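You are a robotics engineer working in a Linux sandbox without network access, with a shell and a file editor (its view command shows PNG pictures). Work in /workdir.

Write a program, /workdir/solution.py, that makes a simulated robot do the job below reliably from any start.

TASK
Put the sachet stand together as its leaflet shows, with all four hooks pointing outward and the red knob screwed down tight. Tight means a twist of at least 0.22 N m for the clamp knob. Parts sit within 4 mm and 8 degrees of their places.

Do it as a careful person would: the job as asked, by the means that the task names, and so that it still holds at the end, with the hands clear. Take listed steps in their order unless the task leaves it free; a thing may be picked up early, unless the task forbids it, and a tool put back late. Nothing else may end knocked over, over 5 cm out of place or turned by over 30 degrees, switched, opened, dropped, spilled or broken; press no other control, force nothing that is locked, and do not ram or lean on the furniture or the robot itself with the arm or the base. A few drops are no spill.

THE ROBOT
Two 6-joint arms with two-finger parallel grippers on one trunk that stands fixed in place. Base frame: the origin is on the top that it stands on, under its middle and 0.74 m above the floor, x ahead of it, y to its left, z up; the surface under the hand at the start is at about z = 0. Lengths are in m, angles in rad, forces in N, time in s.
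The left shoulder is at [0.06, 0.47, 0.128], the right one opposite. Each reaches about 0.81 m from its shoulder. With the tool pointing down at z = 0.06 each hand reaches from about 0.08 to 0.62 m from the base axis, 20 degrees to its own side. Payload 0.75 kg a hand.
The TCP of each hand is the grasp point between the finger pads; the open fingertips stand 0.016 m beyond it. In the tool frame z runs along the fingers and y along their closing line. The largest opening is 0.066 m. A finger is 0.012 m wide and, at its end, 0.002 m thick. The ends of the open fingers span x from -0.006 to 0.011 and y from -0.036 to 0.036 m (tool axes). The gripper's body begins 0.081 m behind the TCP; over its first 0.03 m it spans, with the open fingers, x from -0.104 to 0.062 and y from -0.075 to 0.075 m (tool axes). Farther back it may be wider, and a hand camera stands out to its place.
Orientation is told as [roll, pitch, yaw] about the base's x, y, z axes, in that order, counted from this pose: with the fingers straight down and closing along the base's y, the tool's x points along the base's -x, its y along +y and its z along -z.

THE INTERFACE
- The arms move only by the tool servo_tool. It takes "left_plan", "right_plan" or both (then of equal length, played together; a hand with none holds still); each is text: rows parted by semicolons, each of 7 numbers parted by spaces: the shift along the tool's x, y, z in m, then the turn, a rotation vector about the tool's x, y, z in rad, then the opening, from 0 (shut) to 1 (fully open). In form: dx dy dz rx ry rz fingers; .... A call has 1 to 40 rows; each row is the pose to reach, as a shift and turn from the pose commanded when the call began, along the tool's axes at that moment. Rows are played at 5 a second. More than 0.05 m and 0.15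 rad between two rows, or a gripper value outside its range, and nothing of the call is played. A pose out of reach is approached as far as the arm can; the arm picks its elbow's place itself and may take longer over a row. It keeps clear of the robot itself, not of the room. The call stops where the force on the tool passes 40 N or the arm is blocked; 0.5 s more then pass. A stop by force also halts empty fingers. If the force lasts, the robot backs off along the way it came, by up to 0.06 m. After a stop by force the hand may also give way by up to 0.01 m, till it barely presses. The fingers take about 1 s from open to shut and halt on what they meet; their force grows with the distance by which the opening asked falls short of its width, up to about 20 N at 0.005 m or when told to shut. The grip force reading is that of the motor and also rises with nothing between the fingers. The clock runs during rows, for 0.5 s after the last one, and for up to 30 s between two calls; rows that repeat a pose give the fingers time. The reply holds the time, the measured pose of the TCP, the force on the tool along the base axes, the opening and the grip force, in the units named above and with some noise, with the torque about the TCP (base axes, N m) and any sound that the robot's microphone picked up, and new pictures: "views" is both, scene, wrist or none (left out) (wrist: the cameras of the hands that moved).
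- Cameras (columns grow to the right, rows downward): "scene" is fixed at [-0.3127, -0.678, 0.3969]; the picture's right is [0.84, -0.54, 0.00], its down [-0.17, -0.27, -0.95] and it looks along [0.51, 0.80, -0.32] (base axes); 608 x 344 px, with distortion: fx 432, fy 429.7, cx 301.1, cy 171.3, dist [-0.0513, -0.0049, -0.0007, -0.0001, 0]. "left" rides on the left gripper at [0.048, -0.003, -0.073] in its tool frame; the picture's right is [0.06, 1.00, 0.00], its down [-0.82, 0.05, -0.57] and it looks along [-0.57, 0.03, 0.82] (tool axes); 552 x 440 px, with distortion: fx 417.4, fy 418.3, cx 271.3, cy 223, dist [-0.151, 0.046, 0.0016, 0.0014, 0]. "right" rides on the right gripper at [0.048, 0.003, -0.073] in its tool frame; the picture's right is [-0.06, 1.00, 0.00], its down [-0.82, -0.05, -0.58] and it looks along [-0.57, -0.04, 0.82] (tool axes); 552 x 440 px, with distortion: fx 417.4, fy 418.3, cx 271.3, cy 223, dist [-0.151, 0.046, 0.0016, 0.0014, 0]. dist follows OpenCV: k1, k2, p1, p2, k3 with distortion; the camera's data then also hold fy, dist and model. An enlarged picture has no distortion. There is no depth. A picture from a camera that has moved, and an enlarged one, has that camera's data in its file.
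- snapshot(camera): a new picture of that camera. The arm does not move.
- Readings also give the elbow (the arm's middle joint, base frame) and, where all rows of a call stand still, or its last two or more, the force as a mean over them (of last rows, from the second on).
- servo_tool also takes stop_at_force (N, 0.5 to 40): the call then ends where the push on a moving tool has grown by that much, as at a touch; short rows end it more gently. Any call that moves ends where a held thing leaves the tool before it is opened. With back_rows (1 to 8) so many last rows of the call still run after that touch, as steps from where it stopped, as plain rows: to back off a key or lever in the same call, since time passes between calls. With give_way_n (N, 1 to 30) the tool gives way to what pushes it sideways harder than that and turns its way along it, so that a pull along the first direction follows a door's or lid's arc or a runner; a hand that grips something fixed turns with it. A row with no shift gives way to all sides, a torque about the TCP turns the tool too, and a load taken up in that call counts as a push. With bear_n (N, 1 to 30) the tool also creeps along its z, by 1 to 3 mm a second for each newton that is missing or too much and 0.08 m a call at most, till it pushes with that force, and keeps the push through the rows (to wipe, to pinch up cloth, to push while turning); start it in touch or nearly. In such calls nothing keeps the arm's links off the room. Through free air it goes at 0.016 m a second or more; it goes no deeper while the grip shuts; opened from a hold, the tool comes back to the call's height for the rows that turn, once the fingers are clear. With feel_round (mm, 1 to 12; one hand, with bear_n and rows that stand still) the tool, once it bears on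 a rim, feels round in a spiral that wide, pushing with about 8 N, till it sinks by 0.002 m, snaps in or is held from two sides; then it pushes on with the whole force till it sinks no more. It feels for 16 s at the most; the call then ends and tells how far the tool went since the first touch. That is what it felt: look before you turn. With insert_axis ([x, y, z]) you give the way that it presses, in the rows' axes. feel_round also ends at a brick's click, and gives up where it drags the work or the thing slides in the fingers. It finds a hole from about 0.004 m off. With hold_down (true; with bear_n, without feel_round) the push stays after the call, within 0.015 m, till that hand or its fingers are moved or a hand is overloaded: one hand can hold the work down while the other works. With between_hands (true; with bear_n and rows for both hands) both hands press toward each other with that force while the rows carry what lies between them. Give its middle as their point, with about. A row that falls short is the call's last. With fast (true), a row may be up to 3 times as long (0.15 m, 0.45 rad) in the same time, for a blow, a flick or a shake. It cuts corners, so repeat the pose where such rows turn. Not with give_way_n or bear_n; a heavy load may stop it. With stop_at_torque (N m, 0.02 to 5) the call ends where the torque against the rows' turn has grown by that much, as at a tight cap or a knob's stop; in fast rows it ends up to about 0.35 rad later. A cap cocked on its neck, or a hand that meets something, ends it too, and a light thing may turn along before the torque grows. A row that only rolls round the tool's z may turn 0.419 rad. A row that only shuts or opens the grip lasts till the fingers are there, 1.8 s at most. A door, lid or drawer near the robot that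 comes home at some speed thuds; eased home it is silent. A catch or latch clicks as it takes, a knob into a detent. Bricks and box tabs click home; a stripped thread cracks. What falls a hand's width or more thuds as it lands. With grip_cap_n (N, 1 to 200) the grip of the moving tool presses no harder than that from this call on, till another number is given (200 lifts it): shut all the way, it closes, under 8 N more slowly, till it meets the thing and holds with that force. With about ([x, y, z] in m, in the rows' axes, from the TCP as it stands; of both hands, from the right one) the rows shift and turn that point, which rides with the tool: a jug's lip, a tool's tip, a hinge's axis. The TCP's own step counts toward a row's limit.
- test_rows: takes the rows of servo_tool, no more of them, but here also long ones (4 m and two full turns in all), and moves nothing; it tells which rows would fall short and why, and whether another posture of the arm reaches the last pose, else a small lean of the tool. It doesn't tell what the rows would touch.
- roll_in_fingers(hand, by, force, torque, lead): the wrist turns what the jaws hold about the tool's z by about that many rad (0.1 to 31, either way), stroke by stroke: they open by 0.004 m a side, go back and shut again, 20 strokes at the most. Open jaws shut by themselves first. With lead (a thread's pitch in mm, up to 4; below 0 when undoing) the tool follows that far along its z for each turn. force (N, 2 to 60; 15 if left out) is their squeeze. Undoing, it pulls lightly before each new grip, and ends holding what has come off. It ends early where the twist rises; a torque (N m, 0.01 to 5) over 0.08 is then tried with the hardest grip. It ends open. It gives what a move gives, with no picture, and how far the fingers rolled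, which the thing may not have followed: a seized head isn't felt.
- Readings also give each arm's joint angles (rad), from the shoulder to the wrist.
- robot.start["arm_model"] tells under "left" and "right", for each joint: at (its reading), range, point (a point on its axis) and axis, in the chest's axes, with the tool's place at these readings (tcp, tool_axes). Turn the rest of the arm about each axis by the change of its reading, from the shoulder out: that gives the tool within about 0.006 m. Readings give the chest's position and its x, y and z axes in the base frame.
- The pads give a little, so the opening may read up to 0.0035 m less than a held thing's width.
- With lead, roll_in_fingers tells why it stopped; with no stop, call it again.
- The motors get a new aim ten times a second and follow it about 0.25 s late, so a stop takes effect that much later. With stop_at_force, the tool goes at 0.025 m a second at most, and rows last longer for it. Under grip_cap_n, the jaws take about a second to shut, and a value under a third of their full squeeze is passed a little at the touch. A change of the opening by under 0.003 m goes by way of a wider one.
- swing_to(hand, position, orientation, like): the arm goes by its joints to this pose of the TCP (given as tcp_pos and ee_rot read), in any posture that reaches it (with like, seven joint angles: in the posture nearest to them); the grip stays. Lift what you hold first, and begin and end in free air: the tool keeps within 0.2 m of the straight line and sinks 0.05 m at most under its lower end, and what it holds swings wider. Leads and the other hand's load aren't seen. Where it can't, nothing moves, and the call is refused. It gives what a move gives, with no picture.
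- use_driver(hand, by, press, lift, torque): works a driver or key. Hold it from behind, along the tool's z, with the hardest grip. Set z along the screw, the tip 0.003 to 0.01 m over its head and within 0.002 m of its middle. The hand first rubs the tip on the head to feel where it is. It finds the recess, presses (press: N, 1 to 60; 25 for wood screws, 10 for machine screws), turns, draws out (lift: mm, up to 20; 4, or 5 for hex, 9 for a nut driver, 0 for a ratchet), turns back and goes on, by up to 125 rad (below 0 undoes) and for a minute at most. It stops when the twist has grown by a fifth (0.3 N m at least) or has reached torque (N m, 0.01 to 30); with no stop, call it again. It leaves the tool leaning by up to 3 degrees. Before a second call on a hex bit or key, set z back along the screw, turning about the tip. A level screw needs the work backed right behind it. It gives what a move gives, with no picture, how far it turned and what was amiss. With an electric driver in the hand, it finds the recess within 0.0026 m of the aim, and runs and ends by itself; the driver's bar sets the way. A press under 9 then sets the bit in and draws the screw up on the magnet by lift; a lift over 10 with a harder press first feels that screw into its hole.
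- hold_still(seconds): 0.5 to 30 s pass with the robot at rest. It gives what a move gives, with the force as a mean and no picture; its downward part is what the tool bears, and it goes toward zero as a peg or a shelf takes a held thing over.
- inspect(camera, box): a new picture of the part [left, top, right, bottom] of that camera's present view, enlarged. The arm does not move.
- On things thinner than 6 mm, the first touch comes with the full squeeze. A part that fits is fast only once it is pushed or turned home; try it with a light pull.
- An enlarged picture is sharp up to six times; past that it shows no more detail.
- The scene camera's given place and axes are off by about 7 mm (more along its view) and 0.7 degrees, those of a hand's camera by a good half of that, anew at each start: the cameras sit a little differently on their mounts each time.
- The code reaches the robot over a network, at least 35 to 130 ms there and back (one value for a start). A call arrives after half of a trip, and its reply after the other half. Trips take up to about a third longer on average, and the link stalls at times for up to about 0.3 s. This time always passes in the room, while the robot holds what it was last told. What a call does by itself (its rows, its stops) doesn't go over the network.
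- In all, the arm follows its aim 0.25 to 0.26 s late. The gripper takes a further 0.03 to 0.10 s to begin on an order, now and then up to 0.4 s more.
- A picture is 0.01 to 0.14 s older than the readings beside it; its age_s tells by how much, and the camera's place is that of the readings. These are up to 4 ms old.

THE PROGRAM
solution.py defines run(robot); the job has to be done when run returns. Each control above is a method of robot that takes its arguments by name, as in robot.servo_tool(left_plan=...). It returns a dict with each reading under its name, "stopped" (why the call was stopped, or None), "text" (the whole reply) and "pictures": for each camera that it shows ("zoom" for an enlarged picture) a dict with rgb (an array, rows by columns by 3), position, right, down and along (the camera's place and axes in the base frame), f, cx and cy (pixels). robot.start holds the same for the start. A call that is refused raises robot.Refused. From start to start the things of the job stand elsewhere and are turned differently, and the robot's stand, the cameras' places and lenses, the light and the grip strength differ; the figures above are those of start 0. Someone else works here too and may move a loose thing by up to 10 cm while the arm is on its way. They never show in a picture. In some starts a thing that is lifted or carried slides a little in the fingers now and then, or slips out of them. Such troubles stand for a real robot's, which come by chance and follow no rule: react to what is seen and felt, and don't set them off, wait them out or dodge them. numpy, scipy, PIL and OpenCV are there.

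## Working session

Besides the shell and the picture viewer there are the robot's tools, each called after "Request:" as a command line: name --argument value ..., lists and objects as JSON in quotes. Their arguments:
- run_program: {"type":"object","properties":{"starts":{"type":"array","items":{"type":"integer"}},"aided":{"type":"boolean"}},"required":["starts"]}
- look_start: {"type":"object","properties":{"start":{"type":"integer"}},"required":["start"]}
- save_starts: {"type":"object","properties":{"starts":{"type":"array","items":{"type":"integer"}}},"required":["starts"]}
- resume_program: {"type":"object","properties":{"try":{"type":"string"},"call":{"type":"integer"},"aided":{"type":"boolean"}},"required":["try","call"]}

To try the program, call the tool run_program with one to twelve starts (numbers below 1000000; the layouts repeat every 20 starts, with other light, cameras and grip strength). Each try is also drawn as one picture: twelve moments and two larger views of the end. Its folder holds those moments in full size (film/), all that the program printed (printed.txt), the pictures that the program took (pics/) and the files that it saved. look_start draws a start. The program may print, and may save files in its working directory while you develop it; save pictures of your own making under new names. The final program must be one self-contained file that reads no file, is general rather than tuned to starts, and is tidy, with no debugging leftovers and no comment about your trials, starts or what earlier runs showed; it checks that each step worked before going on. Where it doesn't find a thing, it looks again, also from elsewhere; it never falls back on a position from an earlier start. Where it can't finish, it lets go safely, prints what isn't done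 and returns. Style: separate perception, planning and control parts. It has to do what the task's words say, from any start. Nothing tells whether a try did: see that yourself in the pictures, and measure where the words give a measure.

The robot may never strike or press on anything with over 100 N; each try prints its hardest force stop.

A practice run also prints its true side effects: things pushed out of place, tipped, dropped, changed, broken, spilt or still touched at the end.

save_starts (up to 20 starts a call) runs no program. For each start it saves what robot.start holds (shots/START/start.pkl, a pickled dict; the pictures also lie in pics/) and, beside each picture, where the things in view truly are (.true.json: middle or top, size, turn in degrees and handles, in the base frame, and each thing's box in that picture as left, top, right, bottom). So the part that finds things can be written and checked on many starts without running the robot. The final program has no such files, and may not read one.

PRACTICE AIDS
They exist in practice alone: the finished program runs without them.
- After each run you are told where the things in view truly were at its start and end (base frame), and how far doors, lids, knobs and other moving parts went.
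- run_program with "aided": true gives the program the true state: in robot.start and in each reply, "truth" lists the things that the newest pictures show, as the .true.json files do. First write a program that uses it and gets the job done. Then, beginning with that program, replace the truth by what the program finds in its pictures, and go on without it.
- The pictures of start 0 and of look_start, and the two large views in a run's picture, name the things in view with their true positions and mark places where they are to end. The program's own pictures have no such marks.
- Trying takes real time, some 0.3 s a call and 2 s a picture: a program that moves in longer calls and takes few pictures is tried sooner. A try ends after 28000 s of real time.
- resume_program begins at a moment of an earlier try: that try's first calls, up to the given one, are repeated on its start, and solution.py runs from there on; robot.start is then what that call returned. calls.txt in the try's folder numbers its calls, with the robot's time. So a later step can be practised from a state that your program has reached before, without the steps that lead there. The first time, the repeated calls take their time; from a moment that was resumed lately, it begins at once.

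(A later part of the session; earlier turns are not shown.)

```bash
cd /workdir && cat src/00_head.py src/25_parts.py src/30_arm.py src/35_world.py src/70_control.py
```

```text
"""Assemble the sachet stand: foot, post, hub, clamp knob and four hooks."""

import collections
import contextlib
import copy
import functools
import itertools

import cv2
import numpy as np
from scipy.optimize import linprog
from scipy.spatial import ConvexHull
from scipy.spatial.transform import Rotation


class Setback(Exception):
    """A step did not work out, but may be tried again."""


class Impasse(Exception):
    """The job cannot go on."""


# ======================================================================================
# The kit and its surroundings
# ======================================================================================

BOARD_HEIGHT = 9 * MM
FLOOR_MARGIN = -1.3 * MM  # fingertips may come down on the table and on the board
BOARD_HALF = np.array([150, 250]) * MM
FOOT_RADIUS = 85 * MM
FOOT_HEIGHT = 14 * MM
SOCKET_FLOOR = 16 * MM
SOCKET_TOP = 47.7 * MM
POST_SHOULDER = 134.5 * MM
POST_LENGTH = 165 * MM
HUB_HALF = 8 * MM
SLOT_RADIUS = 29 * MM
TAB_LENGTH = 15 * MM
THREAD_PITCH = 1.25 * MM
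THREAD_LENGTH = 7.6 * MM  # how far the knob goes down from where its thread catches
POST_HOLDER = shift(85 * MM, 130 * MM, 0)
HOOK_HOLDERS = [(-105 + 65 * k, -139.7) for k in range(4)]
QUARTERS = [turn(Z, k * np.pi / 2) for k in range(4)]


class Kind:
    """A sort of thing: how it can rest and how unsteadily, the turn after which it looks the same, its telltale paint."""

    def __init__(self, name, shape, stances, period, paint=PLAIN, balance=None, wobbles=(0,)):
        self.name, self.shape, self.stances, self.period, self.paint = name, shape, stances, period * DEG, paint
        self.wobbles = np.array(wobbles, float)
        self.balance = shape.centre if balance is None else np.multiply(balance, MM)


def stance(height, axis=X, degrees=0):
    return shift(0, 0, height * MM) @ turn(axis, degrees * DEG)


def lobed(z):
    angles = (np.arange(8)[:, None] * 45 + (-7, 0, 7)).ravel() * DEG
    return [(r * np.cos(a), r * np.sin(a), z) for a, r in zip(angles, itertools.cycle((17.6, 18.1, 17.6)))]


def hub_holes(z):
    holes = [rectangle(11.8, 11.8, z)] + [apply(quarter, rectangle(12.85, 5.8, z, 29)) for quarter in QUARTERS]
    return [Rim(hole, Z * np.sign(z)) for hole in holes]


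BOARD = Kind("board", Shape(
    [Solid(box(299.5, 499.5, -9, 0), WOOD, 0.5), Solid(box(27, 27, 0.1, 25, 85, 130), PLAIN, 0.5),
     *(Solid(box(16, 23, 0.1, 16.3, *place), PLAIN, 0.4) for place in HOOK_HOLDERS)],
    [Rim(rectangle(6, 13, 16.3, *place)) for place in HOOK_HOLDERS]), [stance(9)], 360)
LEAFLET = Kind("leaflet", Shape(
    [Solid(rectangle(1, 420, 4, -95.5) + rectangle(1, 420, 260, 52) + rectangle(1, 1, 0, 52))]), [stance(0)], 360)
FOOT = Kind("foot", Shape(
    [Solid(circle(85, 0, 96) + circle(85, 13.6, 96), RED, 4.5), Solid(box(28.3, 28.3, 15, 47.7), PLAIN, 0.5)],
    [Rim(rectangle(20.2, 20.2, 47.7))]), [stance(0)], 90)
POST = Kind("post", Shape(
    [Solid(box(16, 16, 0, 134.5), PLAIN, 0.4), Solid(box(11, 11, 134.5, 144.5) + rectangle(7.5, 7.5, 149)),
     Solid(circle(3.8, 149, 16) + circle(3.8, 163.5, 16) + circle(2.9, 165, 16))]),
    [stance(8, Y, 90) @ shift(0, 0, -80 * MM), stance(0)], 360, wobbles=(0, np.inf))
HUB = Kind("hub", Shape(
    [Solid(box(82, 24, -8, 8), PLAIN, 0.5), Solid(box(24, 82, -8, 8), PLAIN, 0.5)],
    hub_holes(8) + hub_holes(-8)), [stance(8)], 90)
KNOB = Kind("knob", Shape(
    [Solid(lobed(29.2) + lobed(45) + circle(9, 48, 12), RED), Solid(circle(10.8, 0) + circle(10.8, 29.2))]),
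    [stance(0), stance(47.5, X, 180), stance(14, Y, 78) @ shift(0, 0, -16 * MM)], 360, RED, wobbles=(0, 0, 8))
HOOK = Kind("hook", Shape(
    [Solid(box(20, 14, 0, 22), YELLOW, 1.8), Solid(box(11.6, 5, -12.4, 0) + rectangle(7.6, 3, -15.2), YELLOW, 0.3),
     Solid(rod((8, 0, 8), (79, 0, 8), 2), WIRE), Solid(rod((79, 0, 8), (92, 0, 22.5), 2), WIRE),
     Solid(ball((92, 0, 22.5), 3.8), YELLOW)]),
    [stance(7, X, 90), stance(7, X, -90), stance(15.7, Y, 15.6), stance(16.3), stance(22, X, 180)], 360, YELLOW, (9, 0, 8),
    (0, 0, 3, np.inf, 3))

TABLE = Body(Shape([Solid(box(2000, 2000, -200, 0))]), np.eye(4), FLOOR_MARGIN)
WALL = Body(Shape([Solid(box(200, 2000, 0, 1000, 780))]), IDENTITY)
TRUNK_BASE = Body(Shape([Solid(circle(49, 0, 48) + circle(49, 51, 48))]), np.eye(4))
POLE = Solid(rod((6, 0, 70), (-200, 0, 700), 17))
TRUNK = Body(Shape([Solid(circle(43, 51) + circle(30, 105)), POLE]), IDENTITY, 4 * MM)
TRUNK_ZONE = Body(Shape([POLE]), IDENTITY, 22 * MM)  # the robot does not let its arms come nearer


class Part(Body):
    """A thing of the job. Once built in, it has a parent and its proper pose in the parent's axes."""

    def __init__(self, kind):
        super().__init__(kind.shape, None, FLOOR_MARGIN if kind is BOARD else 0.0)
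        self.kind = kind
        self.parent = self.seat = None
        self.searches = 0  # how often it has been looked for since it was last in hand

# ======================================================================================
# The arms: kinematics and shape
# ======================================================================================

UPPER_ARM = np.array([0.0595, 0, 0.3])
FOREARM = 0.3
HAND_LENGTH = 0.2
REACH = 0.6025  # from the shoulder to the wrist, with the elbow just short of straight
JOINT_AXES = (Z, Y, Y, Z, Y, Z)
LINKS = [shift(link) for link in (0 * Z, UPPER_ARM, FOREARM * Z, 0 * Z, 0 * Z, HAND_LENGTH * Z)]
LOWEST = np.array([-2.9, -1.7, 0.3, -2.9, 0.25, -2.98])
HIGHEST = np.array([2.9, 1.15, 2.9, 2.9, 2.15, 2.98])
FULL_OPENING = 0.066
FINGERTIP = np.array([3.5, 0, 16]) * MM  # middle of the fingers' ends in the tool's axes


def finger_shape(side):
    inner = [(-1.7, 0, 16), (8.7, 0, 16), (-22.5, 4.5, -42), (29.5, 4.5, -42), (-16, 5, -81), (23, 5, -81)]
    outer = [(-1.2, 2, 16), (8.2, 2, 16), (-11.5, 22, -42), (18.5, 22, -42), (-16, 22, -81), (23, 22, -81)]
    return Shape([Solid(np.multiply(inner + outer, (1, side, 1)))])


def fingertip_outline(opening):
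    """What a hand's camera sees of the ends of its own fingers."""
    line = np.array([(-11.16, 2.3, -14), (-1.72, 0, 16), (8.69, 0, 16), (15.07, 12, -14)]) + Y * opening / 2 / MM
    return Shape([], [Rim(line * (1, side, 1), -Z, closed=False) for side in (1, -1)])


FINGERS = {side: finger_shape(side) for side in (1, -1)}
HOUSING = Shape([Solid(box(78, 150, -111, -81) + box(62, 90, -111, -81, 31)), Solid(box(84, 56, -150, -81, -70)),
                 Solid(box(70, 80, -225, -111))])
CAMERA_CASE = Shape([Solid(box(30, 40, -90, -64, 50))])
FOREARM_SHAPE = Shape([Solid(rod((0, 0, -20), (0, 0, 300), 34))])
UPPER_ARM_SHAPE = Shape([Solid(rod((0, 0, 0), (0, 0, 315), 30)), Solid(circle(55, -40) + circle(55, 50))])


class Offsets:
    """How far each joint truly lies from its reading."""

    def __init__(self):
        self.angles = np.zeros(6)

    def move(self, change):
        self.angles = self.angles + change


class Hand:
    """What is known of one arm. Joint angles are always as read; poses are true unless they are called nominal."""

    def __init__(self, side, start):
        self.side = side
        mirror = -1 if side == "left" else 1
        self.signs = np.array([mirror, 1, 1, mirror, 1, mirror])
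        self.shoulder = np.array([0.06, -0.47 * mirror, 0.128])
        self.offsets = Offsets()
        self.fix = IDENTITY  # further correction, in the base frame, that holds near the present posture
        self.load = self.grasp = self.grip = None  # the part held, the grasp used, the part's pose in the tool's axes
        self.read(start)
        self.nominal_mount = inv(self.nominal_tool(self.q)) @ camera_frame(start["pictures"][side])
        self.mount = Body(None, self.nominal_mount)

    def read(self, reply):
        rotation = Rotation.from_euler("xyz", reply[f"{self.side}_ee_rot"]).as_matrix() @ DOWN
        self.opening = reply[f"{self.side}_opening"]
        self.twist = -rotation[:, 2] @ reply[f"{self.side}_wrist_torque"]  # against a clockwise roll
        self.follow(pose(rotation, reply[f"{self.side}_tcp_pos"]))

    def follow(self, nominal_tool):
        self.q = self.nominal_joints(nominal_tool)
        self.correct(self.fix)

    def correct(self, fix):
        self.fix = fix
        self.tool = self.tool_at(self.q)
        if self.load:
            self.load.frame = self.tool @ self.grip

    def roll(self, q):
        """The last joint's angle, clockwise as seen from behind the hand."""
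        return q[5] * self.signs[5]

    def chain(self, angles, fix=IDENTITY):
        """Frames at the six joints and at the tool."""
        frames, frame = [], fix @ shift(self.shoulder)
        for axis, angle, link in zip(JOINT_AXES, angles * self.signs, LINKS):
            frames.append(frame @ turn(axis, angle))
            frame = frames[-1] @ link
        return frames + [frame]

    def nominal_tool(self, q):
        return self.chain(q)[-1]

    def true_chain(self, q):
        return self.chain(q + self.offsets.angles, self.fix)

    def tool_at(self, q):
        return self.true_chain(q)[-1]

    def jacobian(self, q, point):
        """Shift of a point on the tool, and the tool's turn, for each joint; in the base's axes."""
        frames = np.array(self.true_chain(q)[:6])
        axes = np.einsum("kij,kj->ki", frames[:, :3, :3], JOINT_AXES) * self.signs[:, None]
        return np.c_[np.cross(axes, point - frames[:, :3, 3]), axes].T

    def nominal_joints(self, tools):
        """Joint angles for one pose or for a stack of poses; the elbow is straight where they are out of reach."""
        tools = np.asarray(tools)
        wrist = tools[..., :3, 3] - HAND_LENGTH * tools[..., :3, 2] - self.shoulder
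        x, y, z = np.moveaxis(wrist, -1, 0)
        upper, kink = np.linalg.norm(UPPER_ARM), np.arctan2(UPPER_ARM[0], UPPER_ARM[2])
        bend = np.arccos(np.clip((x * x + y * y + z * z - upper ** 2 - FOREARM ** 2) / (2 * upper * FOREARM), -1, 1))
        base = np.arctan2(y, x)
        lift = np.arctan2(np.hypot(x, y), z) - np.arctan2(FOREARM * np.sin(bend), upper + FOREARM * np.cos(bend))
        forearm = rotations(base[..., None] * Z) @ rotations((lift + bend)[..., None] * Y)
        m = np.swapaxes(forearm, -1, -2) @ tools[..., :3, :3]
        wrist_angles = (np.arctan2(m[..., 1, 2], m[..., 0, 2]), np.arccos(np.clip(m[..., 2, 2], -1, 1)),
                        np.arctan2(m[..., 2, 1], -m[..., 2, 0]))
        return np.stack([base, lift - kink, bend + kink, *wrist_angles], -1) * self.signs

    def eased(self, tools, pivot=FINGERTIP):
        """Poses that lean about a point of the tool towards the shoulder, as far as it takes to reach them."""
        tools = np.array(tools)
        point = tools[..., :3, :3] @ pivot + tools[..., :3, 3]
        wrist = tools[..., :3, 3] - HAND_LENGTH * tools[..., :3, 2] - point
        shoulder = apply(self.fix, self.shoulder) - point
        a, b = np.linalg.norm(wrist, axis=-1), np.linalg.norm(shoulder, axis=-1)
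        widest = np.arccos(np.clip((a * a + b * b - REACH ** 2) / (2 * a * b + 1e-12), -1, 1))
        excess = np.maximum(angle_between(wrist, shoulder) - widest, 0)
        tools[..., :3, :3] = rotations(unit(np.cross(wrist, shoulder)) * excess[..., None]) @ tools[..., :3, :3]
        tools[..., :3, 3] = point - tools[..., :3, :3] @ pivot
        return tools

    def joints(self, tools):
        return self.nominal_joints(inv(self.fix) @ self.eased(tools)) - self.offsets.angles

    def postures(self, tools, most_lean):
        """Joint angles for a stack of poses, and how awkward they are; infinitely so if they lean too much."""
        q = self.joints(tools)
        lean = angle_between(tools[..., :3, 2], self.eased(tools)[..., :3, 2])
        room = np.minimum(q - LOWEST, HIGHEST - q)
        cost = np.exp(-np.maximum(room, 0) / (0.1, 0.1, 0.3, 0.2, 0.1, 0.1)).sum(-1) + np.abs(q) @ (0, 0, 0, 0.1, 0, 0.06)
        return q, np.where((room > 0).all(-1) & (lean < most_lean), cost + 2 * lean / most_lean, np.inf)

    def gripper(self, tool, opening):
        fingers = [Body(FINGERS[side], tool @ shift(0, side * opening / 2, 0), 1.5 * MM) for side in FINGERS]
        return fingers + [Body(HOUSING, tool, 5 * MM), Body(CAMERA_CASE, tool, 3 * MM)]

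    def bodies(self, q=None, opening=None):
        """Fingers, housing, camera, forearm and upper arm; as they are now unless told otherwise."""
        frames = self.true_chain(self.q if q is None else q)
        links = [Body(FOREARM_SHAPE, frames[2], 4 * MM), Body(UPPER_ARM_SHAPE, frames[1], 4 * MM)]
        return self.gripper(frames[-1], self.opening if opening is None else opening) + links


def camera_frame(picture):
    left, _, right = np.linalg.svd(np.array([picture["right"], picture["down"], picture["along"]]).T)
    return pose(left @ right, picture["position"])


class World:
    """What is known of the hands and of the things on the table."""

    def __init__(self, start):
        self.hands = [Hand(side, start) for side in ("left", "right")]
        self.parts = [Part(kind) for kind in (BOARD, LEAFLET, FOOT, POST, HUB, KNOB, HOOK, HOOK, HOOK, HOOK)]
        self.board, self.leaflet, self.foot, self.post, self.hub, self.knob, *self.hooks = self.parts
        self.knob_tight = False

    def other(self, hand):
        return self.hands[hand is self.hands[0]]

    def things(self, *without):
        return [TRUNK_BASE, TRUNK] + [part for part in self.parts if part.frame is not None and part not in without]

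    def stand(self):
        """The foot and what has been built onto it, each part after its parent."""
        return [self.foot] + [part for part in self.parts if part.parent]

    def undone(self):
        steps = [f"{part.kind.name} not in place" for part in (self.post, self.hub, self.knob, *self.hooks) if not part.parent]
        return steps + ["knob not tight"] * (not self.knob_tight)

    def level(self, points):
        """Height of the surface under points."""
        on_board = (np.abs(apply(inv(self.board.frame), points)[..., :2]) < BOARD_HALF).all(-1)
        on_foot = np.linalg.norm((points - self.foot.frame[:3, 3])[..., :2], axis=-1) < FOOT_RADIUS - 2 * MM
        return np.where(on_foot, BOARD_HEIGHT + FOOT_HEIGHT, on_board * BOARD_HEIGHT)

    def rested(self, kind, frame):
        """The pose into which a loose thing sinks from one that is nearly right."""
        for limit in (10 * DEG, 4 * DEG):
            balance, points = apply(frame, kind.balance), apply(frame, kind.shape.probes)
            arms = points - balance
            room = points[:, 2] - self.level(points)
            sinking = -np.c_[np.ones(len(arms)), arms[:, 1], -arms[:, 0]]
            rise, *tilt = linprog((1, 0, 0), sinking, room, bounds=[(None, None)] + [(-limit, limit)] * 2).x
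            frame = shift(balance + rise * Z) @ frame_of([0, 0, 0, *tilt, 0]) @ shift(-balance) @ frame
        return frame

# ======================================================================================
# Control
# ======================================================================================

# A joint's reading less its aim, for falling and for rising angles: by friction alone, and per m that the tool juts out.
FRICTION_LAGS = np.array([[3, 2.6, 10.5, 2.5, 4, 3], [-3, -8.5, -2.6, -1, -3.4, -4]]) * 1e-3
WEIGHT_LAGS = np.array([[0, 83, 10, 43, 14, 0], [0, 26, 5, 58, 18, 0]]) * 1e-3
LAG_DOUBT = np.array([6, 12, 12, 8, 8, 8]) * 1e-3
ROW_SHIFT, ROW_TURN, ROW_ROLL = 0.042, 0.135, 0.4
ROWS_PER_CALL = 40


class Arm:
    """Drives one hand. Friction makes each joint trail its aim, so the aims lead by lags learnt on the way."""

    def __init__(self, robot, hand, hands):
        self.robot, self.hand, self.hands = robot, hand, hands
        self.aim = None  # commanded joint angles, while they are known
        self.opening = FULL_OPENING
        self.learnt = np.zeros((2, 6))
        self.way_out = None  # while the hand is close to things, the pose to which it has to go straight back

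    def call(self, control, **arguments):
        try:
            reply = getattr(self.robot, control)(**arguments)
        except self.robot.Refused as refusal:
            self.aim = None
            raise Setback(f"the {self.hand.side} arm refused a move: {refusal}") from refusal
        for hand in self.hands:
            hand.read(reply)
        return reply

    def lags(self, q, rising):
        levers = -self.hand.jacobian(q, self.hand.tool_at(q)[:3, 3])[2]
        return (FRICTION_LAGS + WEIGHT_LAGS * levers + self.learnt)[rising, range(6)]

    def learn_lags(self, rising, joints):
        learnt = self.learnt[rising, range(6)]
        seen = np.clip(learnt + self.hand.q - self.aim - self.lags(self.hand.q, rising), -LAG_DOUBT, LAG_DOUBT)
        self.learnt[rising, range(6)] += 0.7 * joints * (seen - learnt)

    def take_aim(self):
        """Rows count from the commanded pose, so command a known one where the arm stands."""
        aim = self.hand.q - (self.lags(self.hand.q, 0) + self.lags(self.hand.q, 1)) / 2
        tool = self.hand.nominal_tool(aim)
        self.call("swing_to", hand=self.hand.side, position=tool[:3, 3].tolist(), like=np.insert(aim, 2, 0).tolist(),
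                  orientation=Rotation.from_matrix(tool[:3, :3] @ DOWN).as_euler("xyz").tolist())
        self.aim = aim

    def present_aim(self):
        if self.aim is None:
            self.take_aim()
        return self.aim

    def play(self, aims, **options):
        for first in range(0, len(aims), ROWS_PER_CALL):
            batch = aims[first:first + ROWS_PER_CALL]
            back = inv(self.hand.nominal_tool(self.present_aim()))
            rows = [(*twist_of(back @ self.hand.nominal_tool(aim)), self.opening / FULL_OPENING) for aim in batch]
            plan = "; ".join(" ".join(f"{number:.6f}" for number in row) for row in rows)
            reply = self.call("servo_tool", **{f"{self.hand.side}_plan": plan}, views="none", **options)
            self.aim = batch[-1]
            if reply["stopped"] or "reach" in reply["text"] or np.abs(self.hand.q - self.aim).max() > 0.25:
                log(reply["text"])  #D
                self.aim = None
                raise Setback(f"the {self.hand.side} arm stopped: {reply['stopped'] or 'it fell short'}")

    def paced(self, corners, speed):
        """Aims for the rows along a line through joint angles, easing in and out."""
        line = np.vstack([np.linspace(a, b, 12) for a, b in zip(corners, corners[1:])])
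        tools = [self.hand.nominal_tool(q) for q in line]
        moves = np.array([twist_of(inv(a) @ b) for a, b in zip(tools, tools[1:])])
        rows = np.maximum(np.linalg.norm(moves[:, :3], axis=1) / ROW_SHIFT, np.linalg.norm(moves[:, 3:], axis=1) / ROW_TURN)
        gone = np.r_[0, np.cumsum(rows / speed + 1e-9)]
        for count in itertools.count(1):
            pace = np.minimum(np.minimum(np.arange(1, count + 1) * 0.45, np.arange(count, 0, -1) * 0.35), 1)
            if pace.sum() >= gone[-1]:
                times = np.cumsum(pace) * gone[-1] / pace.sum()
                return list(np.transpose([np.interp(times, gone, angles) for angles in line.T]))

    def travel(self, postures, speed=1.0, free=True):
        """Go through postures; free says that nothing is touched on the way."""
        corners, last = [self.present_aim()], self.hand.q
        lag = last - self.aim
        self.learnt *= np.exp(-np.abs(postures[-1] - last)[:5].max())
        for q in postures:
            rising, moving = (q > last).astype(int), np.abs(q - last) > 0.002
            lag = np.where(moving, self.lags(q, rising), lag)
            corners.append(q - lag)
            last = q
        self.play(self.paced(corners, speed))
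        if free:
            self.learn_lags(rising, moving)

    def glide(self, tool, speed=0.5, free=True):
        """Take the tool to a pose along a straight line."""
        count = int(distance(self.hand.tool, tool) / 0.025) + 1
        postures = self.hand.joints([blend(self.hand.tool, tool, (k + 1) / count) for k in range(count)])
        if (np.minimum(postures - LOWEST, HIGHEST - postures) < -0.1).any():
            raise Setback(f"the {self.hand.side} arm cannot reach that far")
        self.travel(postures, speed, free)

    def leave(self):
        tool, self.way_out = self.way_out, None
        if tool is not None:
            self.glide(tool, 0.3)

    def roll(self, angle):
        """Turn the last joint alone."""
        end = self.present_aim() + np.eye(6)[5] * self.hand.signs[5] * angle
        self.play(np.linspace(self.aim, end, int(abs(angle) / ROW_ROLL) + 2)[1:])

    def error(self, tool, point):
        """What is missing to a pose: the shift of a point, given in the tool's axes, and the turn; in the base's axes."""
        return np.r_[apply(tool, point) - apply(self.hand.tool, point), twist_of(tool @ inv(self.hand.tool))[3:]]

    def nudge(self, tool, point):
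        """One small step towards a pose, by as few joints as may be and minding the point more than the turn."""
        weights = np.array([1, 1, 0.6, 0.06, 0.06, 0.06])
        slopes = self.hand.jacobian(self.hand.q, apply(self.hand.tool, point)) * weights[:, None]
        damping = np.diag([0.03, 0.04, 0.04, 0.03, 0.02, 0.01]) ** 2
        step = np.linalg.solve(slopes.T @ slopes + damping, slopes.T @ (self.error(tool, point) * weights))
        rising, moving = (step > 0).astype(int), np.abs(step) * np.linalg.norm(slopes, axis=0) > 0.12 * MM
        aim = np.where(moving, self.hand.q + step - self.lags(self.hand.q, rising), self.present_aim())
        self.play(self.paced([self.aim, np.maximum(aim, LOWEST - 0.05)], 0.15))
        self.learn_lags(rising, moving)

    def settle(self, tool, point=FINGERTIP, within=(0.7, 1.2), tries=4):
        """Bring the tool to a nearby pose, to within so many mm sideways and in height."""
        tool = self.hand.eased(tool, point)
        for _ in range(tries):
            error = self.error(tool, point)
            if np.linalg.norm(error[:3]) > 0.03 or np.linalg.norm(error[3:]) > 30 * DEG:
                raise Setback(f"the {self.hand.side} hand is far from where it should be")
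            if (np.hypot(*error[:2]) < within[0] * MM and abs(error[2]) < within[1] * MM
                    and np.linalg.norm(error[3:]) < 0.8 * DEG):
                break
            self.nudge(tool, point)
        log("   settled", self.hand.side, (self.error(tool, point) * 1e3).round(1))  #D

    def set_fingers(self, opening):
        self.opening = float(np.clip(opening, 0, FULL_OPENING))
        self.play([self.present_aim()] * 2)
```

View /workdir/tmp/a.png

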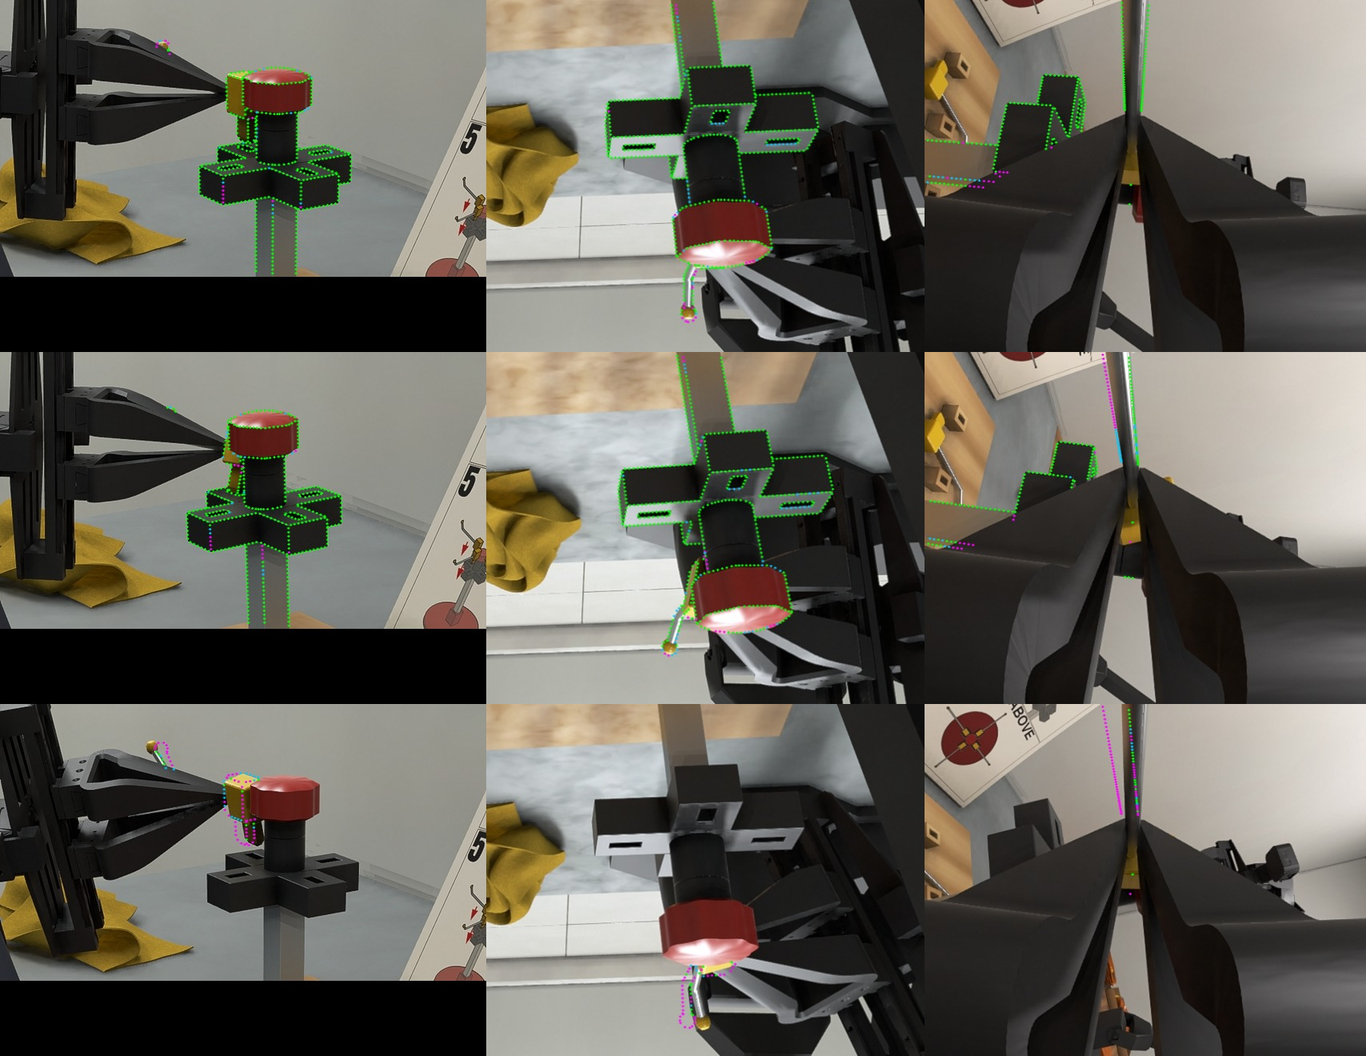

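```bash
cd /workdir && grep -n "" runs/018_start0/log.txt | awk -F: '{print}' | sed -n '1,2000p' | awk '/\[ *2(7[0-9]|8[0-9]|9[0-9])[ \]]|^[0-9]+:2(7|8|9)[0-9] /' | head -70; head -5 runs/018_start0/log.txt; cat src/50_planning.py
```

```text
228:[272 513.2]    study knob 2 [0.93]
229:[272 513.2]    study knob 2 [0.89]
230:[272 513.2]    study knob 2 [0.84]
231:[272 513.2]    study hook 2 [0.72, 0.6, 0.66]
232:[272 513.2] load hook [ 0.6 -0.2  0.2 -0.  -0.1  0.5]
233:[272 513.2]    fix left [ 0.7 -0.1 -0.4 -0.   0.1  0. ] [array([-0.1,  0.2, -0.2,  0.1, -0. , -0.1]), array([-0.2, -0.7,  0.9,  0.2, -0. ,  0.1])]
234:[272 513.2] miss [ 9.7 -0.4 27.5] [-0.2 -0.4 -0. ]
235:[276 524.5]    settled left [-0.3 -0.2  0.  -2.   4.3 -0.3]
236:[280 525.6]    study knob 2 [0.93]
237:[280 525.6]    study knob 2 [0.9]
238:[280 525.6]    study knob 2 [0.86]
239:[280 525.6]    study hook 2 [0.73, 0.46, 0.65]
240:[280 525.6] load hook [-0.3 -0.  -0.  -0.4 -0.6  0.3]
241:[280 525.6]    fix left [ 0.6 -0.1 -0.2  0.1  0.1  0.1] [array([ 0.1,  0.2, -0.2,  0.1, -0. , -0. ]), array([-0.1, -0.5,  0.9,  0.2, -0.1,  0.1])]
242:[280 525.6] miss [ 0.2  0.2 18.9] [-0.6  0.  -0.7]
243:[286 536.3]    study knob 2 [0.92]
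244:[286 536.3]    study knob 2 [0.9]
245:[286 536.3]    study knob 2 [0.82]
246:[286 536.3]    study hook 30 [0.59, 0.49, 0.45]
247:[286 536.3] load hook [  1.    0.3  -0.8   9.8  -3.6 -12.5]
248:[286 536.3]    fix left [ 0.4 -0.5 -0.2  0.1  0.1  0. ] [array([ 0. ,  0.1, -0.1,  0. , -0.1, -0. ]), array([-0. , -0.8,  0.9,  0.2, -0. ,  0.1])]
249:[286 536.3] miss [-0.7  0.4 14.5] [17.2  6.  -2.3]
250:[291 560.6]    study knob 2 [0.94]
251:[291 560.6]    study knob 2 [0.92]
252:[291 560.6]    study knob 2 [0.83]
253:[291 560.6]    study hook 40 [0.49, 0.4, 0.27]
254:[291 560.6] SETBACK the hook is not seen in the hand
255:[291 560.6] CHECKPOINT step
256:[296 580.9]    study hook 34 [0.8, 0.6, 0.35]
257:[296 580.9] load hook [-0.2 -0.3  0.9 -7.2  3.8  9.7]
258:[296 580.9]    fix left [ 0.3  0.7 -0.2  0.1  0.1  0.2] [array([-0.1, -0.3,  0.1,  0.1, -0. , -0. ]), array([-0.1, -0.6,  0.1,  0.1, -0. , -0. ])]
[  0   0.0] fingers left 0.95 [ 1.9 -1.   1.4 -0.   0.3 -0.2]
[  2   4.3] fingers right 0.96 [ 3.3  2.7  3.5 -0.4  0.  -0.2]
[  5   8.3] foot 0.89 [167.2  20.8   9.    0.    0.   -0.2]
[  5   8.3] board 0.87 [209.9  17.1   9.    0.    0.   -0.2]
[  5   8.3] leaflet 0.67 [517.   32.7   0.    0.    0.   -0.7]

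# ======================================================================================
# Planning: grasps and seats
# ======================================================================================


class Grasp:
    """The tool's pose in a part's axes. The pads meet the part at point, depth from their ends; all in mm."""

    def __init__(self, point, approach, closing, width, cost=0.0, fitting=True, depth=4.0, spare=7.0):
        axes = np.c_[np.cross(closing, approach), closing, approach]
        self.frame = pose(axes, np.multiply(point, MM)) @ shift(depth * MM * Z - FINGERTIP)
        self.width, self.opening = width * MM, (width + 2 * spare) * MM
        self.cost, self.fitting = cost, fitting  # only a fitting grasp serves to build the part in

    def grips(self, opening):
        return max(self.width - 5 * MM, 0.6 * MM) < opening < self.width + 4 * MM


def leaning(approach, towards, degrees):
    """An approach whose tail is tipped towards a direction."""
    return approach * np.cos(degrees * DEG) - towards * np.sin(degrees * DEG)


def post_grasps():
    for quarter, lean, height in itertools.product(QUARTERS, (0, 20, -20, 40, -40, 65, -65, 90, -90), (116, 50)):
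        side, closing = quarter[:3, 0], quarter[:3, 1]
        if height > 100 or abs(lean) > 30:
            yield Grasp((0, 0, height), leaning(-Z, side, lean), closing, 16, abs(lean - 10) / 100, height > 100,
                        8 - abs(lean) / 25, 9)


def hub_grasps():
    for quarter, lean, sign in itertools.product(QUARTERS, (0, 15, 30, 45, 70), (1, -1)):
        arm, closing = quarter[:3, 0], quarter[:3, 1]
        yield Grasp(30 * arm, leaning(-Z, arm, lean), sign * closing, 24, lean / 100, depth=4 - lean / 20)


def knob_grasps():
    for yaw in (np.arange(8) + 0.5) * 45 * DEG:
        side, closing = turn(Z, yaw)[:3, :2].T
        yield Grasp(37 * Z - FINGERTIP[0] / MM * side, -Z, closing, 34.3, depth=7, spare=9)
        for lean in (25, -25, 50, -50, 90, -90):
            yield Grasp(37 * Z, leaning(-Z, side, lean), closing, 34.3, 0.5, False, 5)
        for lean in (0, 25, -25, 50, -50, 90, -90):
            yield Grasp(12 * Z, leaning(Z, side, lean), closing, 21.6, abs(lean) / 200, False, 6)


def hook_grasps():
    for sign in (1, -1):
        for lean in (-30, 0, 15, 30, 45):
            yield Grasp((0, 0, 11), leaning(-Z, X, lean), sign * Y, 14, 0.3 * (sign < 0), depth=5, spare=5)
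        for roll, lean, x in itertools.product((0, 65, -65, 90, -90, 115, -115, 180), (-25, 0, 20, 40), (22, 62)):
            top, closing = turn(X, roll * DEG)[:3, 2], turn(X, roll * DEG)[:3, 1]
            if x > 50 or lean >= 0:
                slanted = roll % 90 != 0
                cost = 0.3 + ((sign > 0) if x < 50 else 0.4 * (sign < 0)) + 0.5 * slanted + abs(lean) / 100
                yield Grasp((x, 0, 8), leaning(-top, X, lean), sign * closing, 4, cost, x < 50, 3 - abs(lean) / 22, 7 - 2 * slanted)


class Joint:
    """How a kind of part is built in: its poses on its parent, and the way there in its own axes."""

    def __init__(self, grasps, seats, entry, seated, tip=0.0, aside=0.0):
        self.grasps, self.seats = list(grasps), seats
        self.entry = entry  # height over the seat at which the part first meets its parent
        self.seated = seated * MM  # the most that it may seem to stand above its seat
        self.tip = tip * Z  # the point that leads the way
        self.hover = np.array([aside, 0, entry + 0.012])
        self.start = np.array([aside / 10, 0, entry + 0.0035])


JOINTS = {
    POST: Joint(post_grasps(), [shift(SOCKET_FLOOR * Z) @ quarter for quarter in QUARTERS],
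                SOCKET_TOP - SOCKET_FLOOR, 3.5),
    HUB: Joint(hub_grasps(), [shift((POST_SHOULDER + HUB_HALF) * Z) @ quarter for quarter in QUARTERS],
               POST_LENGTH - POST_SHOULDER, 3.5, -HUB_HALF),
    KNOB: Joint(knob_grasps(), [shift((HUB_HALF + THREAD_LENGTH) * Z) @ quarter for quarter in QUARTERS[::2]],
                POST_LENGTH - POST_SHOULDER - 2 * HUB_HALF - THREAD_LENGTH, 2.0),
    HOOK: Joint(hook_grasps(), [quarter @ shift(SLOT_RADIUS, 0, HUB_HALF) for quarter in QUARTERS],
                TAB_LENGTH, 2.5, -TAB_LENGTH, 0.008),
}


# ======================================================================================
# Planning: who takes what, and by which way
# ======================================================================================

STAND_OFF = 0.06  # from where a hand looks at a thing before it takes it
LIFT = 0.035 * Z
TRANSIT_ROOM = 0.018
CLUTTER_HEIGHT = 0.05  # of whatever else may lie on the table
HANDOVER_COST, RELAY_COST = 4.0, 6.0


def apart(a, b, room):
    room += a.margin + b.margin
    for one, other in ((a, b), (b, a)):
        into = inv(other.frame) @ one.frame
        centre = apply(into, one.shape.centre)
        solids = [solid for solid in other.shape.solids if solid.gap(centre) < one.shape.radius + room]
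        if not solids:
            return True
        points = apply(into, one.shape.probes)
        if any(solid.gap(points).min() < room for solid in solids):
            return False
    return True


def touched(bodies, others, room=0.0):
    """Yield those of the others that come nearer than room to one of the bodies."""
    if others:
        (here, sizes), (there, other_sizes) = (
            (np.array([body.centre for body in group]), np.array([body.shape.radius + body.margin for body in group]))
            for group in (bodies, others))
        near = np.linalg.norm(there[:, None] - here, axis=2) < other_sizes[:, None] + sizes + room
        for other, row in zip(others, near):
            if any(close and not apart(body, other, room) for body, close in zip(bodies, row)):
                yield other


def clear(bodies, others, room=0.0):
    return next(touched(bodies, others, room), None) is None


def cheapest(choices):
    """The entry of least cost, which comes first in each; None if all cost infinitely much."""
    return min((choice for choice in choices if choice[0] < np.inf), key=lambda choice: choice[0], default=None)


def by_cost(costs):
    return sorted(costs.items(), key=lambda item: item[1])


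def random_frames(count, low, high, rotation_vectors):
    frames = np.tile(IDENTITY, (count, 1, 1))
    frames[:, :3, :3], frames[:, :3, 3] = rotations(rotation_vectors), RANDOM.uniform(low, high, (count, 3))
    return frames


class Planner:
    """A way is a hand with a grasp."""

    def __init__(self, world):
        self.world = world
        self.doubts = {}  # what is added to the cost of ways that have failed
        self.daring = 0.0  # by how much the usual room around the hands is cut where nothing else works

    def doubt(self, hand, grasp):
        self.doubts[hand, grasp] = 2 * self.doubts.get((hand, grasp), 0) + 1.5

    def obstacles(self, *without):
        return [TABLE, TRUNK_ZONE, *self.world.things(*without)]

    @staticmethod
    def approaches(hand, tools, lift):
        """Postures at each of some poses, halfway back, at the stand-off and lifted, and the cost of each four."""
        nearby = np.stack([tools, tools @ shift(-STAND_OFF / 2 * Z), tools @ shift(-STAND_OFF * Z), shift(lift) @ tools], 1)
        postures, costs = hand.postures(nearby, np.array([4, 14, 16, 10]) * DEG)
        smooth = np.abs(postures - postures[:, :1]).max((1, 2)) < 1.0
        return postures, np.where(smooth, costs @ (0.6, 0.1, 0.1, 0.2), np.inf)

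    def hindrance(self, hand, postures, grasp, things, maybe=(), slack=0.0):
        """Cost of the things near an approach, and which of the things that may be there are in its way."""
        blockers, slack = set(), slack + self.daring
        for k, q in enumerate(postures):
            bodies = hand.bodies(q, FULL_OPENING if k == 2 else grasp.opening)
            fingers = bodies[:2] + (hand.bodies(q, grasp.width)[:2] if k in (0, 3) else [])
            for group, room in ((fingers, -1.5 * MM - slack), (bodies[2:], -slack)):
                if not clear(group, things, room):
                    return np.inf, blockers
                blockers.update(touched(group, [thing for thing in maybe if thing not in blockers], room))
        opened, shut = (hand.bodies(postures[0], opening) for opening in (grasp.opening, grasp.width))
        upright = [thing for thing in things if thing not in (TABLE, self.world.board)]
        return 0.6 * (not clear(opened[:2] + shut[:2], upright, MM)) + 0.4 * (not clear(shut[2:], things, 6 * MM)), blockers

    def ways(self, grasps, frame, lift, things, maybe=()):
        """The ways of holding a part at a pose, each with its cost and its blockers."""
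        found = {}
        for hand in self.world.hands:
            tools = frame @ np.array([grasp.frame for grasp in grasps])
            for grasp, postures, cost in zip(grasps, *self.approaches(hand, tools, lift)):
                if cost < np.inf:
                    more, blockers = self.hindrance(hand, postures, grasp, things, maybe)
                    if more < np.inf:
                        found[hand, grasp] = cost + more + grasp.cost + self.doubts.get((hand, grasp), 0), blockers
        return found

    def starts(self, part, things, maybe=()):
        return self.ways(JOINTS[part.kind].grasps, part.frame, LIFT, things, maybe)

    def finishes(self, kind, goal, things, maybe=()):
        joint = JOINTS[kind]
        return self.ways([grasp for grasp in joint.grasps if grasp.fitting], goal, goal[:3, :3] @ joint.hover, things, maybe)

    def final_costs(self, part, goals):
        """For each way that can take a part to one of the goals, what that costs."""
        costs = {}
        for goal in goals:
            for way, (cost, _) in self.finishes(part.kind, goal, self.obstacles(part)).items():
                costs[way] = min(cost, costs.get(way, np.inf))
        return costs

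    @functools.lru_cache(maxsize=None)
    def compatible(self, giving, taking):
        """Whether a hand can come to one grasp while the other hand is at another, and whether that one can leave."""
        gripper = self.world.hands[0].gripper
        return all(clear(gripper(moving.frame @ shift(-back * Z), moving.opening), gripper(still.frame, still.width), 1 * MM)
                   for moving, still in ((taking, giving), (giving, taking)) for back in (0, STAND_OFF / 2, STAND_OFF))

    @functools.lru_cache(maxsize=None)
    def stations(self, hand):
        """Random poses between the arms that a hand can take, with the postures and the costs of their approaches."""
        count = 12000
        tools = random_frames(count, (0.14, -0.22, 0.15), (0.4, 0.22, 0.38), Rotation.random(count, RANDOM).as_rotvec())
        postures, costs = self.approaches(hand, tools, 0 * Z)
        return [column[np.isfinite(costs)] for column in (tools, postures, costs + 4 * tools[:, 2, 3])]

    def station(self, giver, kind, grip, grasp, things):
        """A pose in which a giver can offer its load to a grasp of the other hand, or None."""
        taker, (tools, giving, costs) = self.world.other(giver), self.stations(giver)
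        taking, more = self.approaches(taker, tools @ grip @ grasp.frame, 0 * Z)
        for k in np.argsort(costs + more)[:min(40, np.isfinite(more).sum())]:
            near, far = ([giver.bodies(giving[k, i], 0.02), taker.bodies(taking[k, i], FULL_OPENING)] for i in (0, 2))
            if (clear(near[0][2:], near[1][2:], 0.012) and clear(near[0], far[1]) and clear(near[1][2:], far[0])
                    and clear([Body(kind.shape, tools[k] @ grip), *sum(near + far, [])], things, 0.025)):
                return tools[k]
        return None

    @functools.lru_cache(maxsize=None)
    def can_pass(self, kind, giver, giving, taking):
        world = self.world
        things = [TABLE, TRUNK_ZONE, world.leaflet, *world.stand()]
        things += [Body(HOOK.shape, world.hub.frame @ seat) for seat in JOINTS[HOOK].seats if kind is HOOK]
        return self.compatible(giving, taking) and self.station(giver, kind, inv(giving.frame), taking, things) is not None

    def onward(self, kind, way, finishes, limit=np.inf):
        """Cost of getting a part that is held in a way to its seat: straight, through the other hand or by the table."""
        best = min(finishes.get(way, np.inf), RELAY_COST + min(finishes.values(), default=np.inf))
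        for (hand, grasp), cost in by_cost(finishes):
            if cost + HANDOVER_COST >= min(best, limit):
                break
            if hand is not way[0] and self.can_pass(kind, *way, grasp):
                return cost + HANDOVER_COST
        return best

    def best_start(self, kind, starts, finishes):
        """The least cost of the whole trip, and the way in which it begins."""
        best = min(((cost + finishes[way], way) for way, cost in starts.items() if way in finishes),
                   key=lambda choice: choice[0], default=(np.inf, None))
        for way, cost in by_cost(starts)[:25]:
            total = cost + self.onward(kind, way, finishes, best[0] - cost)
            if total < best[0]:
                best = total, way
        return best

    def next_pick(self, parts, goals):
        """The part to take next, the way and the index of its goal, so that the parts after it stay within reach."""
        things = self.obstacles(*parts)
        seated = [Body(parts[0].shape, goal) for goal in goals]
        maybe = [*parts, *seated] if len(parts) > 1 else []
        ways = {part: self.starts(part, things, [other for other in maybe if other is not part]) for part in parts}
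        for body in seated:
            ways[body] = self.finishes(parts[0].kind, body.frame, things, [other for other in maybe if other is not body])

        @functools.lru_cache(maxsize=None)
        def rest(loose, free):
            if not loose:
                return 0.0,
            present, choices = loose | set(seated) - free, []
            for part, body in itertools.product(sorted(loose, key=parts.index), sorted(free, key=seated.index)):
                starts, finishes = ({way: cost for way, (cost, blockers) in ways[end].items()
                                     if not blockers & present - {part}} for end in (part, body))
                cost, way = self.best_start(part.kind, starts, finishes)
                if way:
                    later = rest(loose - {part}, free - {body}) or [50 * len(loose)]
                    choices.append((1.05 * cost + later[0], part, way, seated.index(body)))
            return cheapest(choices)

        choice = rest(frozenset(parts), frozenset(seated))
        if not choice:
            self.daring = min(self.daring + MM, 4 * MM)
            raise Setback(f"no hand can take the {parts[0].kind.name} to its place")
        log("plan", round(choice[0], 1), choice[1].kind.name, choice[2][0].side, gname(choice[2][1]), "goal", choice[3])  #D
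        return choice[1:]

    def placing(self, hand, goals):
        """Index of the goal that suits a hand's present hold best, or None if it suits none."""
        hover, things = JOINTS[hand.load.kind].hover, self.obstacles(hand.load)
        choices = []
        for k, goal in enumerate(goals if hand.grasp.fitting else []):
            (postures,), (cost,) = self.approaches(hand, (goal @ inv(hand.grip))[None], goal[:3, :3] @ hover)
            if cost < np.inf:
                choices.append((cost + self.hindrance(hand, postures, hand.grasp, things, slack=2.5 * MM)[0], k))
        best = cheapest(choices)

    def screwing(self):
        """The way that suits best for turning the knob where it is."""
        knob = self.world.knob
        best = cheapest((cost, way) for way, (cost, _) in self.finishes(KNOB, knob.frame, self.obstacles(knob)).items())
        if not best:
            self.daring = min(self.daring + MM, 4 * MM)
            raise Setback("no hand can reach the knob")
        return best[1]

    def meeting(self, giver, finishes):
        """The taker's grasp and the giver's pose for passing a part from hand to hand, or None."""
        for (hand, grasp), _ in by_cost(finishes):
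            if hand is not giver and self.compatible(giver.grasp, grasp):
                tool = self.station(giver, giver.load.kind, giver.grip, grasp, self.obstacles(giver.load))
                if tool is not None:
                    return grasp, tool
        return None

    def resting_place(self, hand, finishes, drop):
        """Where a load is to rest, when let go from drop above, so that it is safe and can best be taken further."""
        part, world, count = hand.load, self.world, 3000
        things, fallback = self.obstacles(part), RELAY_COST + min(finishes.values(), default=0)
        stances = RANDOM.integers(len(part.kind.stances), size=count)
        frames = random_frames(count, (0.08, -0.3, 0), (0.45, 0.3, 0), RANDOM.uniform(-np.pi, np.pi, (count, 1)) * Z)
        frames[:, 2, 3] = world.level(frames[:, :3, 3])
        frames = frames @ np.array(part.kind.stances)[stances]
        putting, costs = self.approaches(hand, shift(drop * Z) @ frames @ inv(hand.grip), LIFT)
        costs += part.kind.wobbles[stances]
        frames, putting, costs = (column[np.isfinite(costs)] for column in (frames, putting, costs))
        choices = [(cost + 50, k, None, None) for k, cost in enumerate(costs)]
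        for way in itertools.product(world.hands, JOINTS[part.kind].grasps) if finishes else ():
            taking, more = self.approaches(way[0], frames @ way[1].frame, LIFT)
            more += costs + finishes.get(way, fallback) + way[1].cost + self.doubts.get(way, 0)
            choices += [(more[k], k, way, taking[k]) for k in np.flatnonzero(np.isfinite(more))]

        @functools.lru_cache(maxsize=None)
        def fits(k):
            body = Body(part.shape, frames[k])
            around = np.concatenate([apply(body.frame, part.shape.points) + 0.012 * side for side in (X, -X, Y, -Y)])
            levels = np.r_[world.level(around), world.level(body.centre)]
            return (np.ptp(levels) == 0 and clear([body], world.things(part, world.board), 0.02)
                    and clear([body.moved(shift(0.005 * Z))], [world.board])
                    and self.hindrance(hand, putting[k], hand.grasp, things, slack=1.5 * MM)[0] < 0.5)

        for _, k, way, taking in sorted(choices, key=lambda choice: choice[0]):
            if fits(k) and (not way or self.hindrance(way[0], taking, way[1], things)[0] < 0.5
                            and self.onward(part.kind, way, finishes) < fallback):
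                return frames[k]
        return None

    def route(self, hand, goal):
        """Postures that take an arm, with its load, to a goal posture without touching anything."""
        obstacles = self.obstacles(hand.load) + self.world.other(hand).bodies()
        for care in (1.0, 0.5, 0.2):
            corners = Passage(hand, goal, obstacles, care).find()
            if corners:
                return corners[1:]
        raise Setback(f"the {hand.side} arm finds no free way")


class Passage:
    """Search for a way between two postures; care scales the room that is kept, which shrinks towards both ends."""

    def __init__(self, hand, goal, obstacles, care):
        self.hand, self.obstacles, self.care = hand, obstacles, care
        self.start, self.goal = hand.q, goal
        self.ends = [hand.tool_at(hand.q), hand.tool_at(goal)]

    def free(self, q):
        hand, tool = self.hand, self.hand.tool_at(q)
        way = min(distance(tool, end) + 0.1 * np.linalg.norm(tool[:3, :3] - end[:3, :3]) for end in self.ends)
        load = [Body(hand.load.shape, tool @ hand.grip)] if hand.load else []
        room = min(TRANSIT_ROOM * self.care, 0.25 * way * self.care - 4 * MM / np.sqrt(self.care))
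        clutter = TABLE.moved(shift(np.clip(0.3 * (way - 0.1), 0, CLUTTER_HEIGHT) * Z))
        return way < 5 * MM or clear(hand.bodies(q) + load, [clutter, WALL, *self.obstacles], room)

    @staticmethod
    def length(a, b):
        return np.abs(b - a) @ (0.6, 0.6, 0.5, 0.25, 0.25, 0.12)

    def passable(self, *corners):
        return all(self.free(a + (b - a) * share) for a, b in zip(corners, corners[1:])
                   for share in RANDOM.permutation(np.linspace(0, 1, int(self.length(a, b) / 0.015) + 2)))

    @staticmethod
    def raised(q, angle):
        return np.clip(q - np.array([0, angle, 0, 0, 0, 0]), LOWEST, HIGHEST)

    def neighbour(self, q):
        if RANDOM.random() < 0.5:
            return self.raised(q + RANDOM.normal(0, 0.2, 6), RANDOM.uniform(0, 0.5))
        tool = shift(RANDOM.normal(0.01 * Z, 0.025)) @ self.hand.tool_at(q) @ shift(-RANDOM.uniform(0, STAND_OFF) * Z)
        return np.clip(self.hand.joints(tool), LOWEST, HIGHEST)

    def shortened(self, corners):
        for k in range(len(corners) - 1, 1, -1):
            if self.passable(corners[0], corners[k]):
                return corners[:1] + self.shortened(corners[k:])
        return corners[:1] + self.shortened(corners[1:]) if corners else []

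    def find(self):
        """Corners of a way: straight, over the top, or where paths that grow from both ends meet; else None."""
        start, goal = self.start, self.goal
        tops = [(self.raised(start, angle), self.raised(goal, angle)) for angle in (0.15, 0.3, 0.55)]
        for vias in [(), *(vias for top in tops for vias in (top[:1], top[1:], top))]:
            if self.passable(start, *vias, goal):
                return [start, *vias, goal]
        paths = [[start]], [[goal]]
        for k in range(300):
            own, other = paths[k % 2], paths[1 - k % 2]
            path = own[RANDOM.integers(len(own))]
            q = self.neighbour(path[-1])
            if self.passable(q, path[-1]):
                own.append([*path, q])
                nearest = min(other, key=lambda rest: self.length(rest[-1], q))
                if self.passable(q, nearest[-1]):
                    return self.shortened((own[-1] + nearest[::-1])[::-1 if k % 2 else 1])
        return None
```

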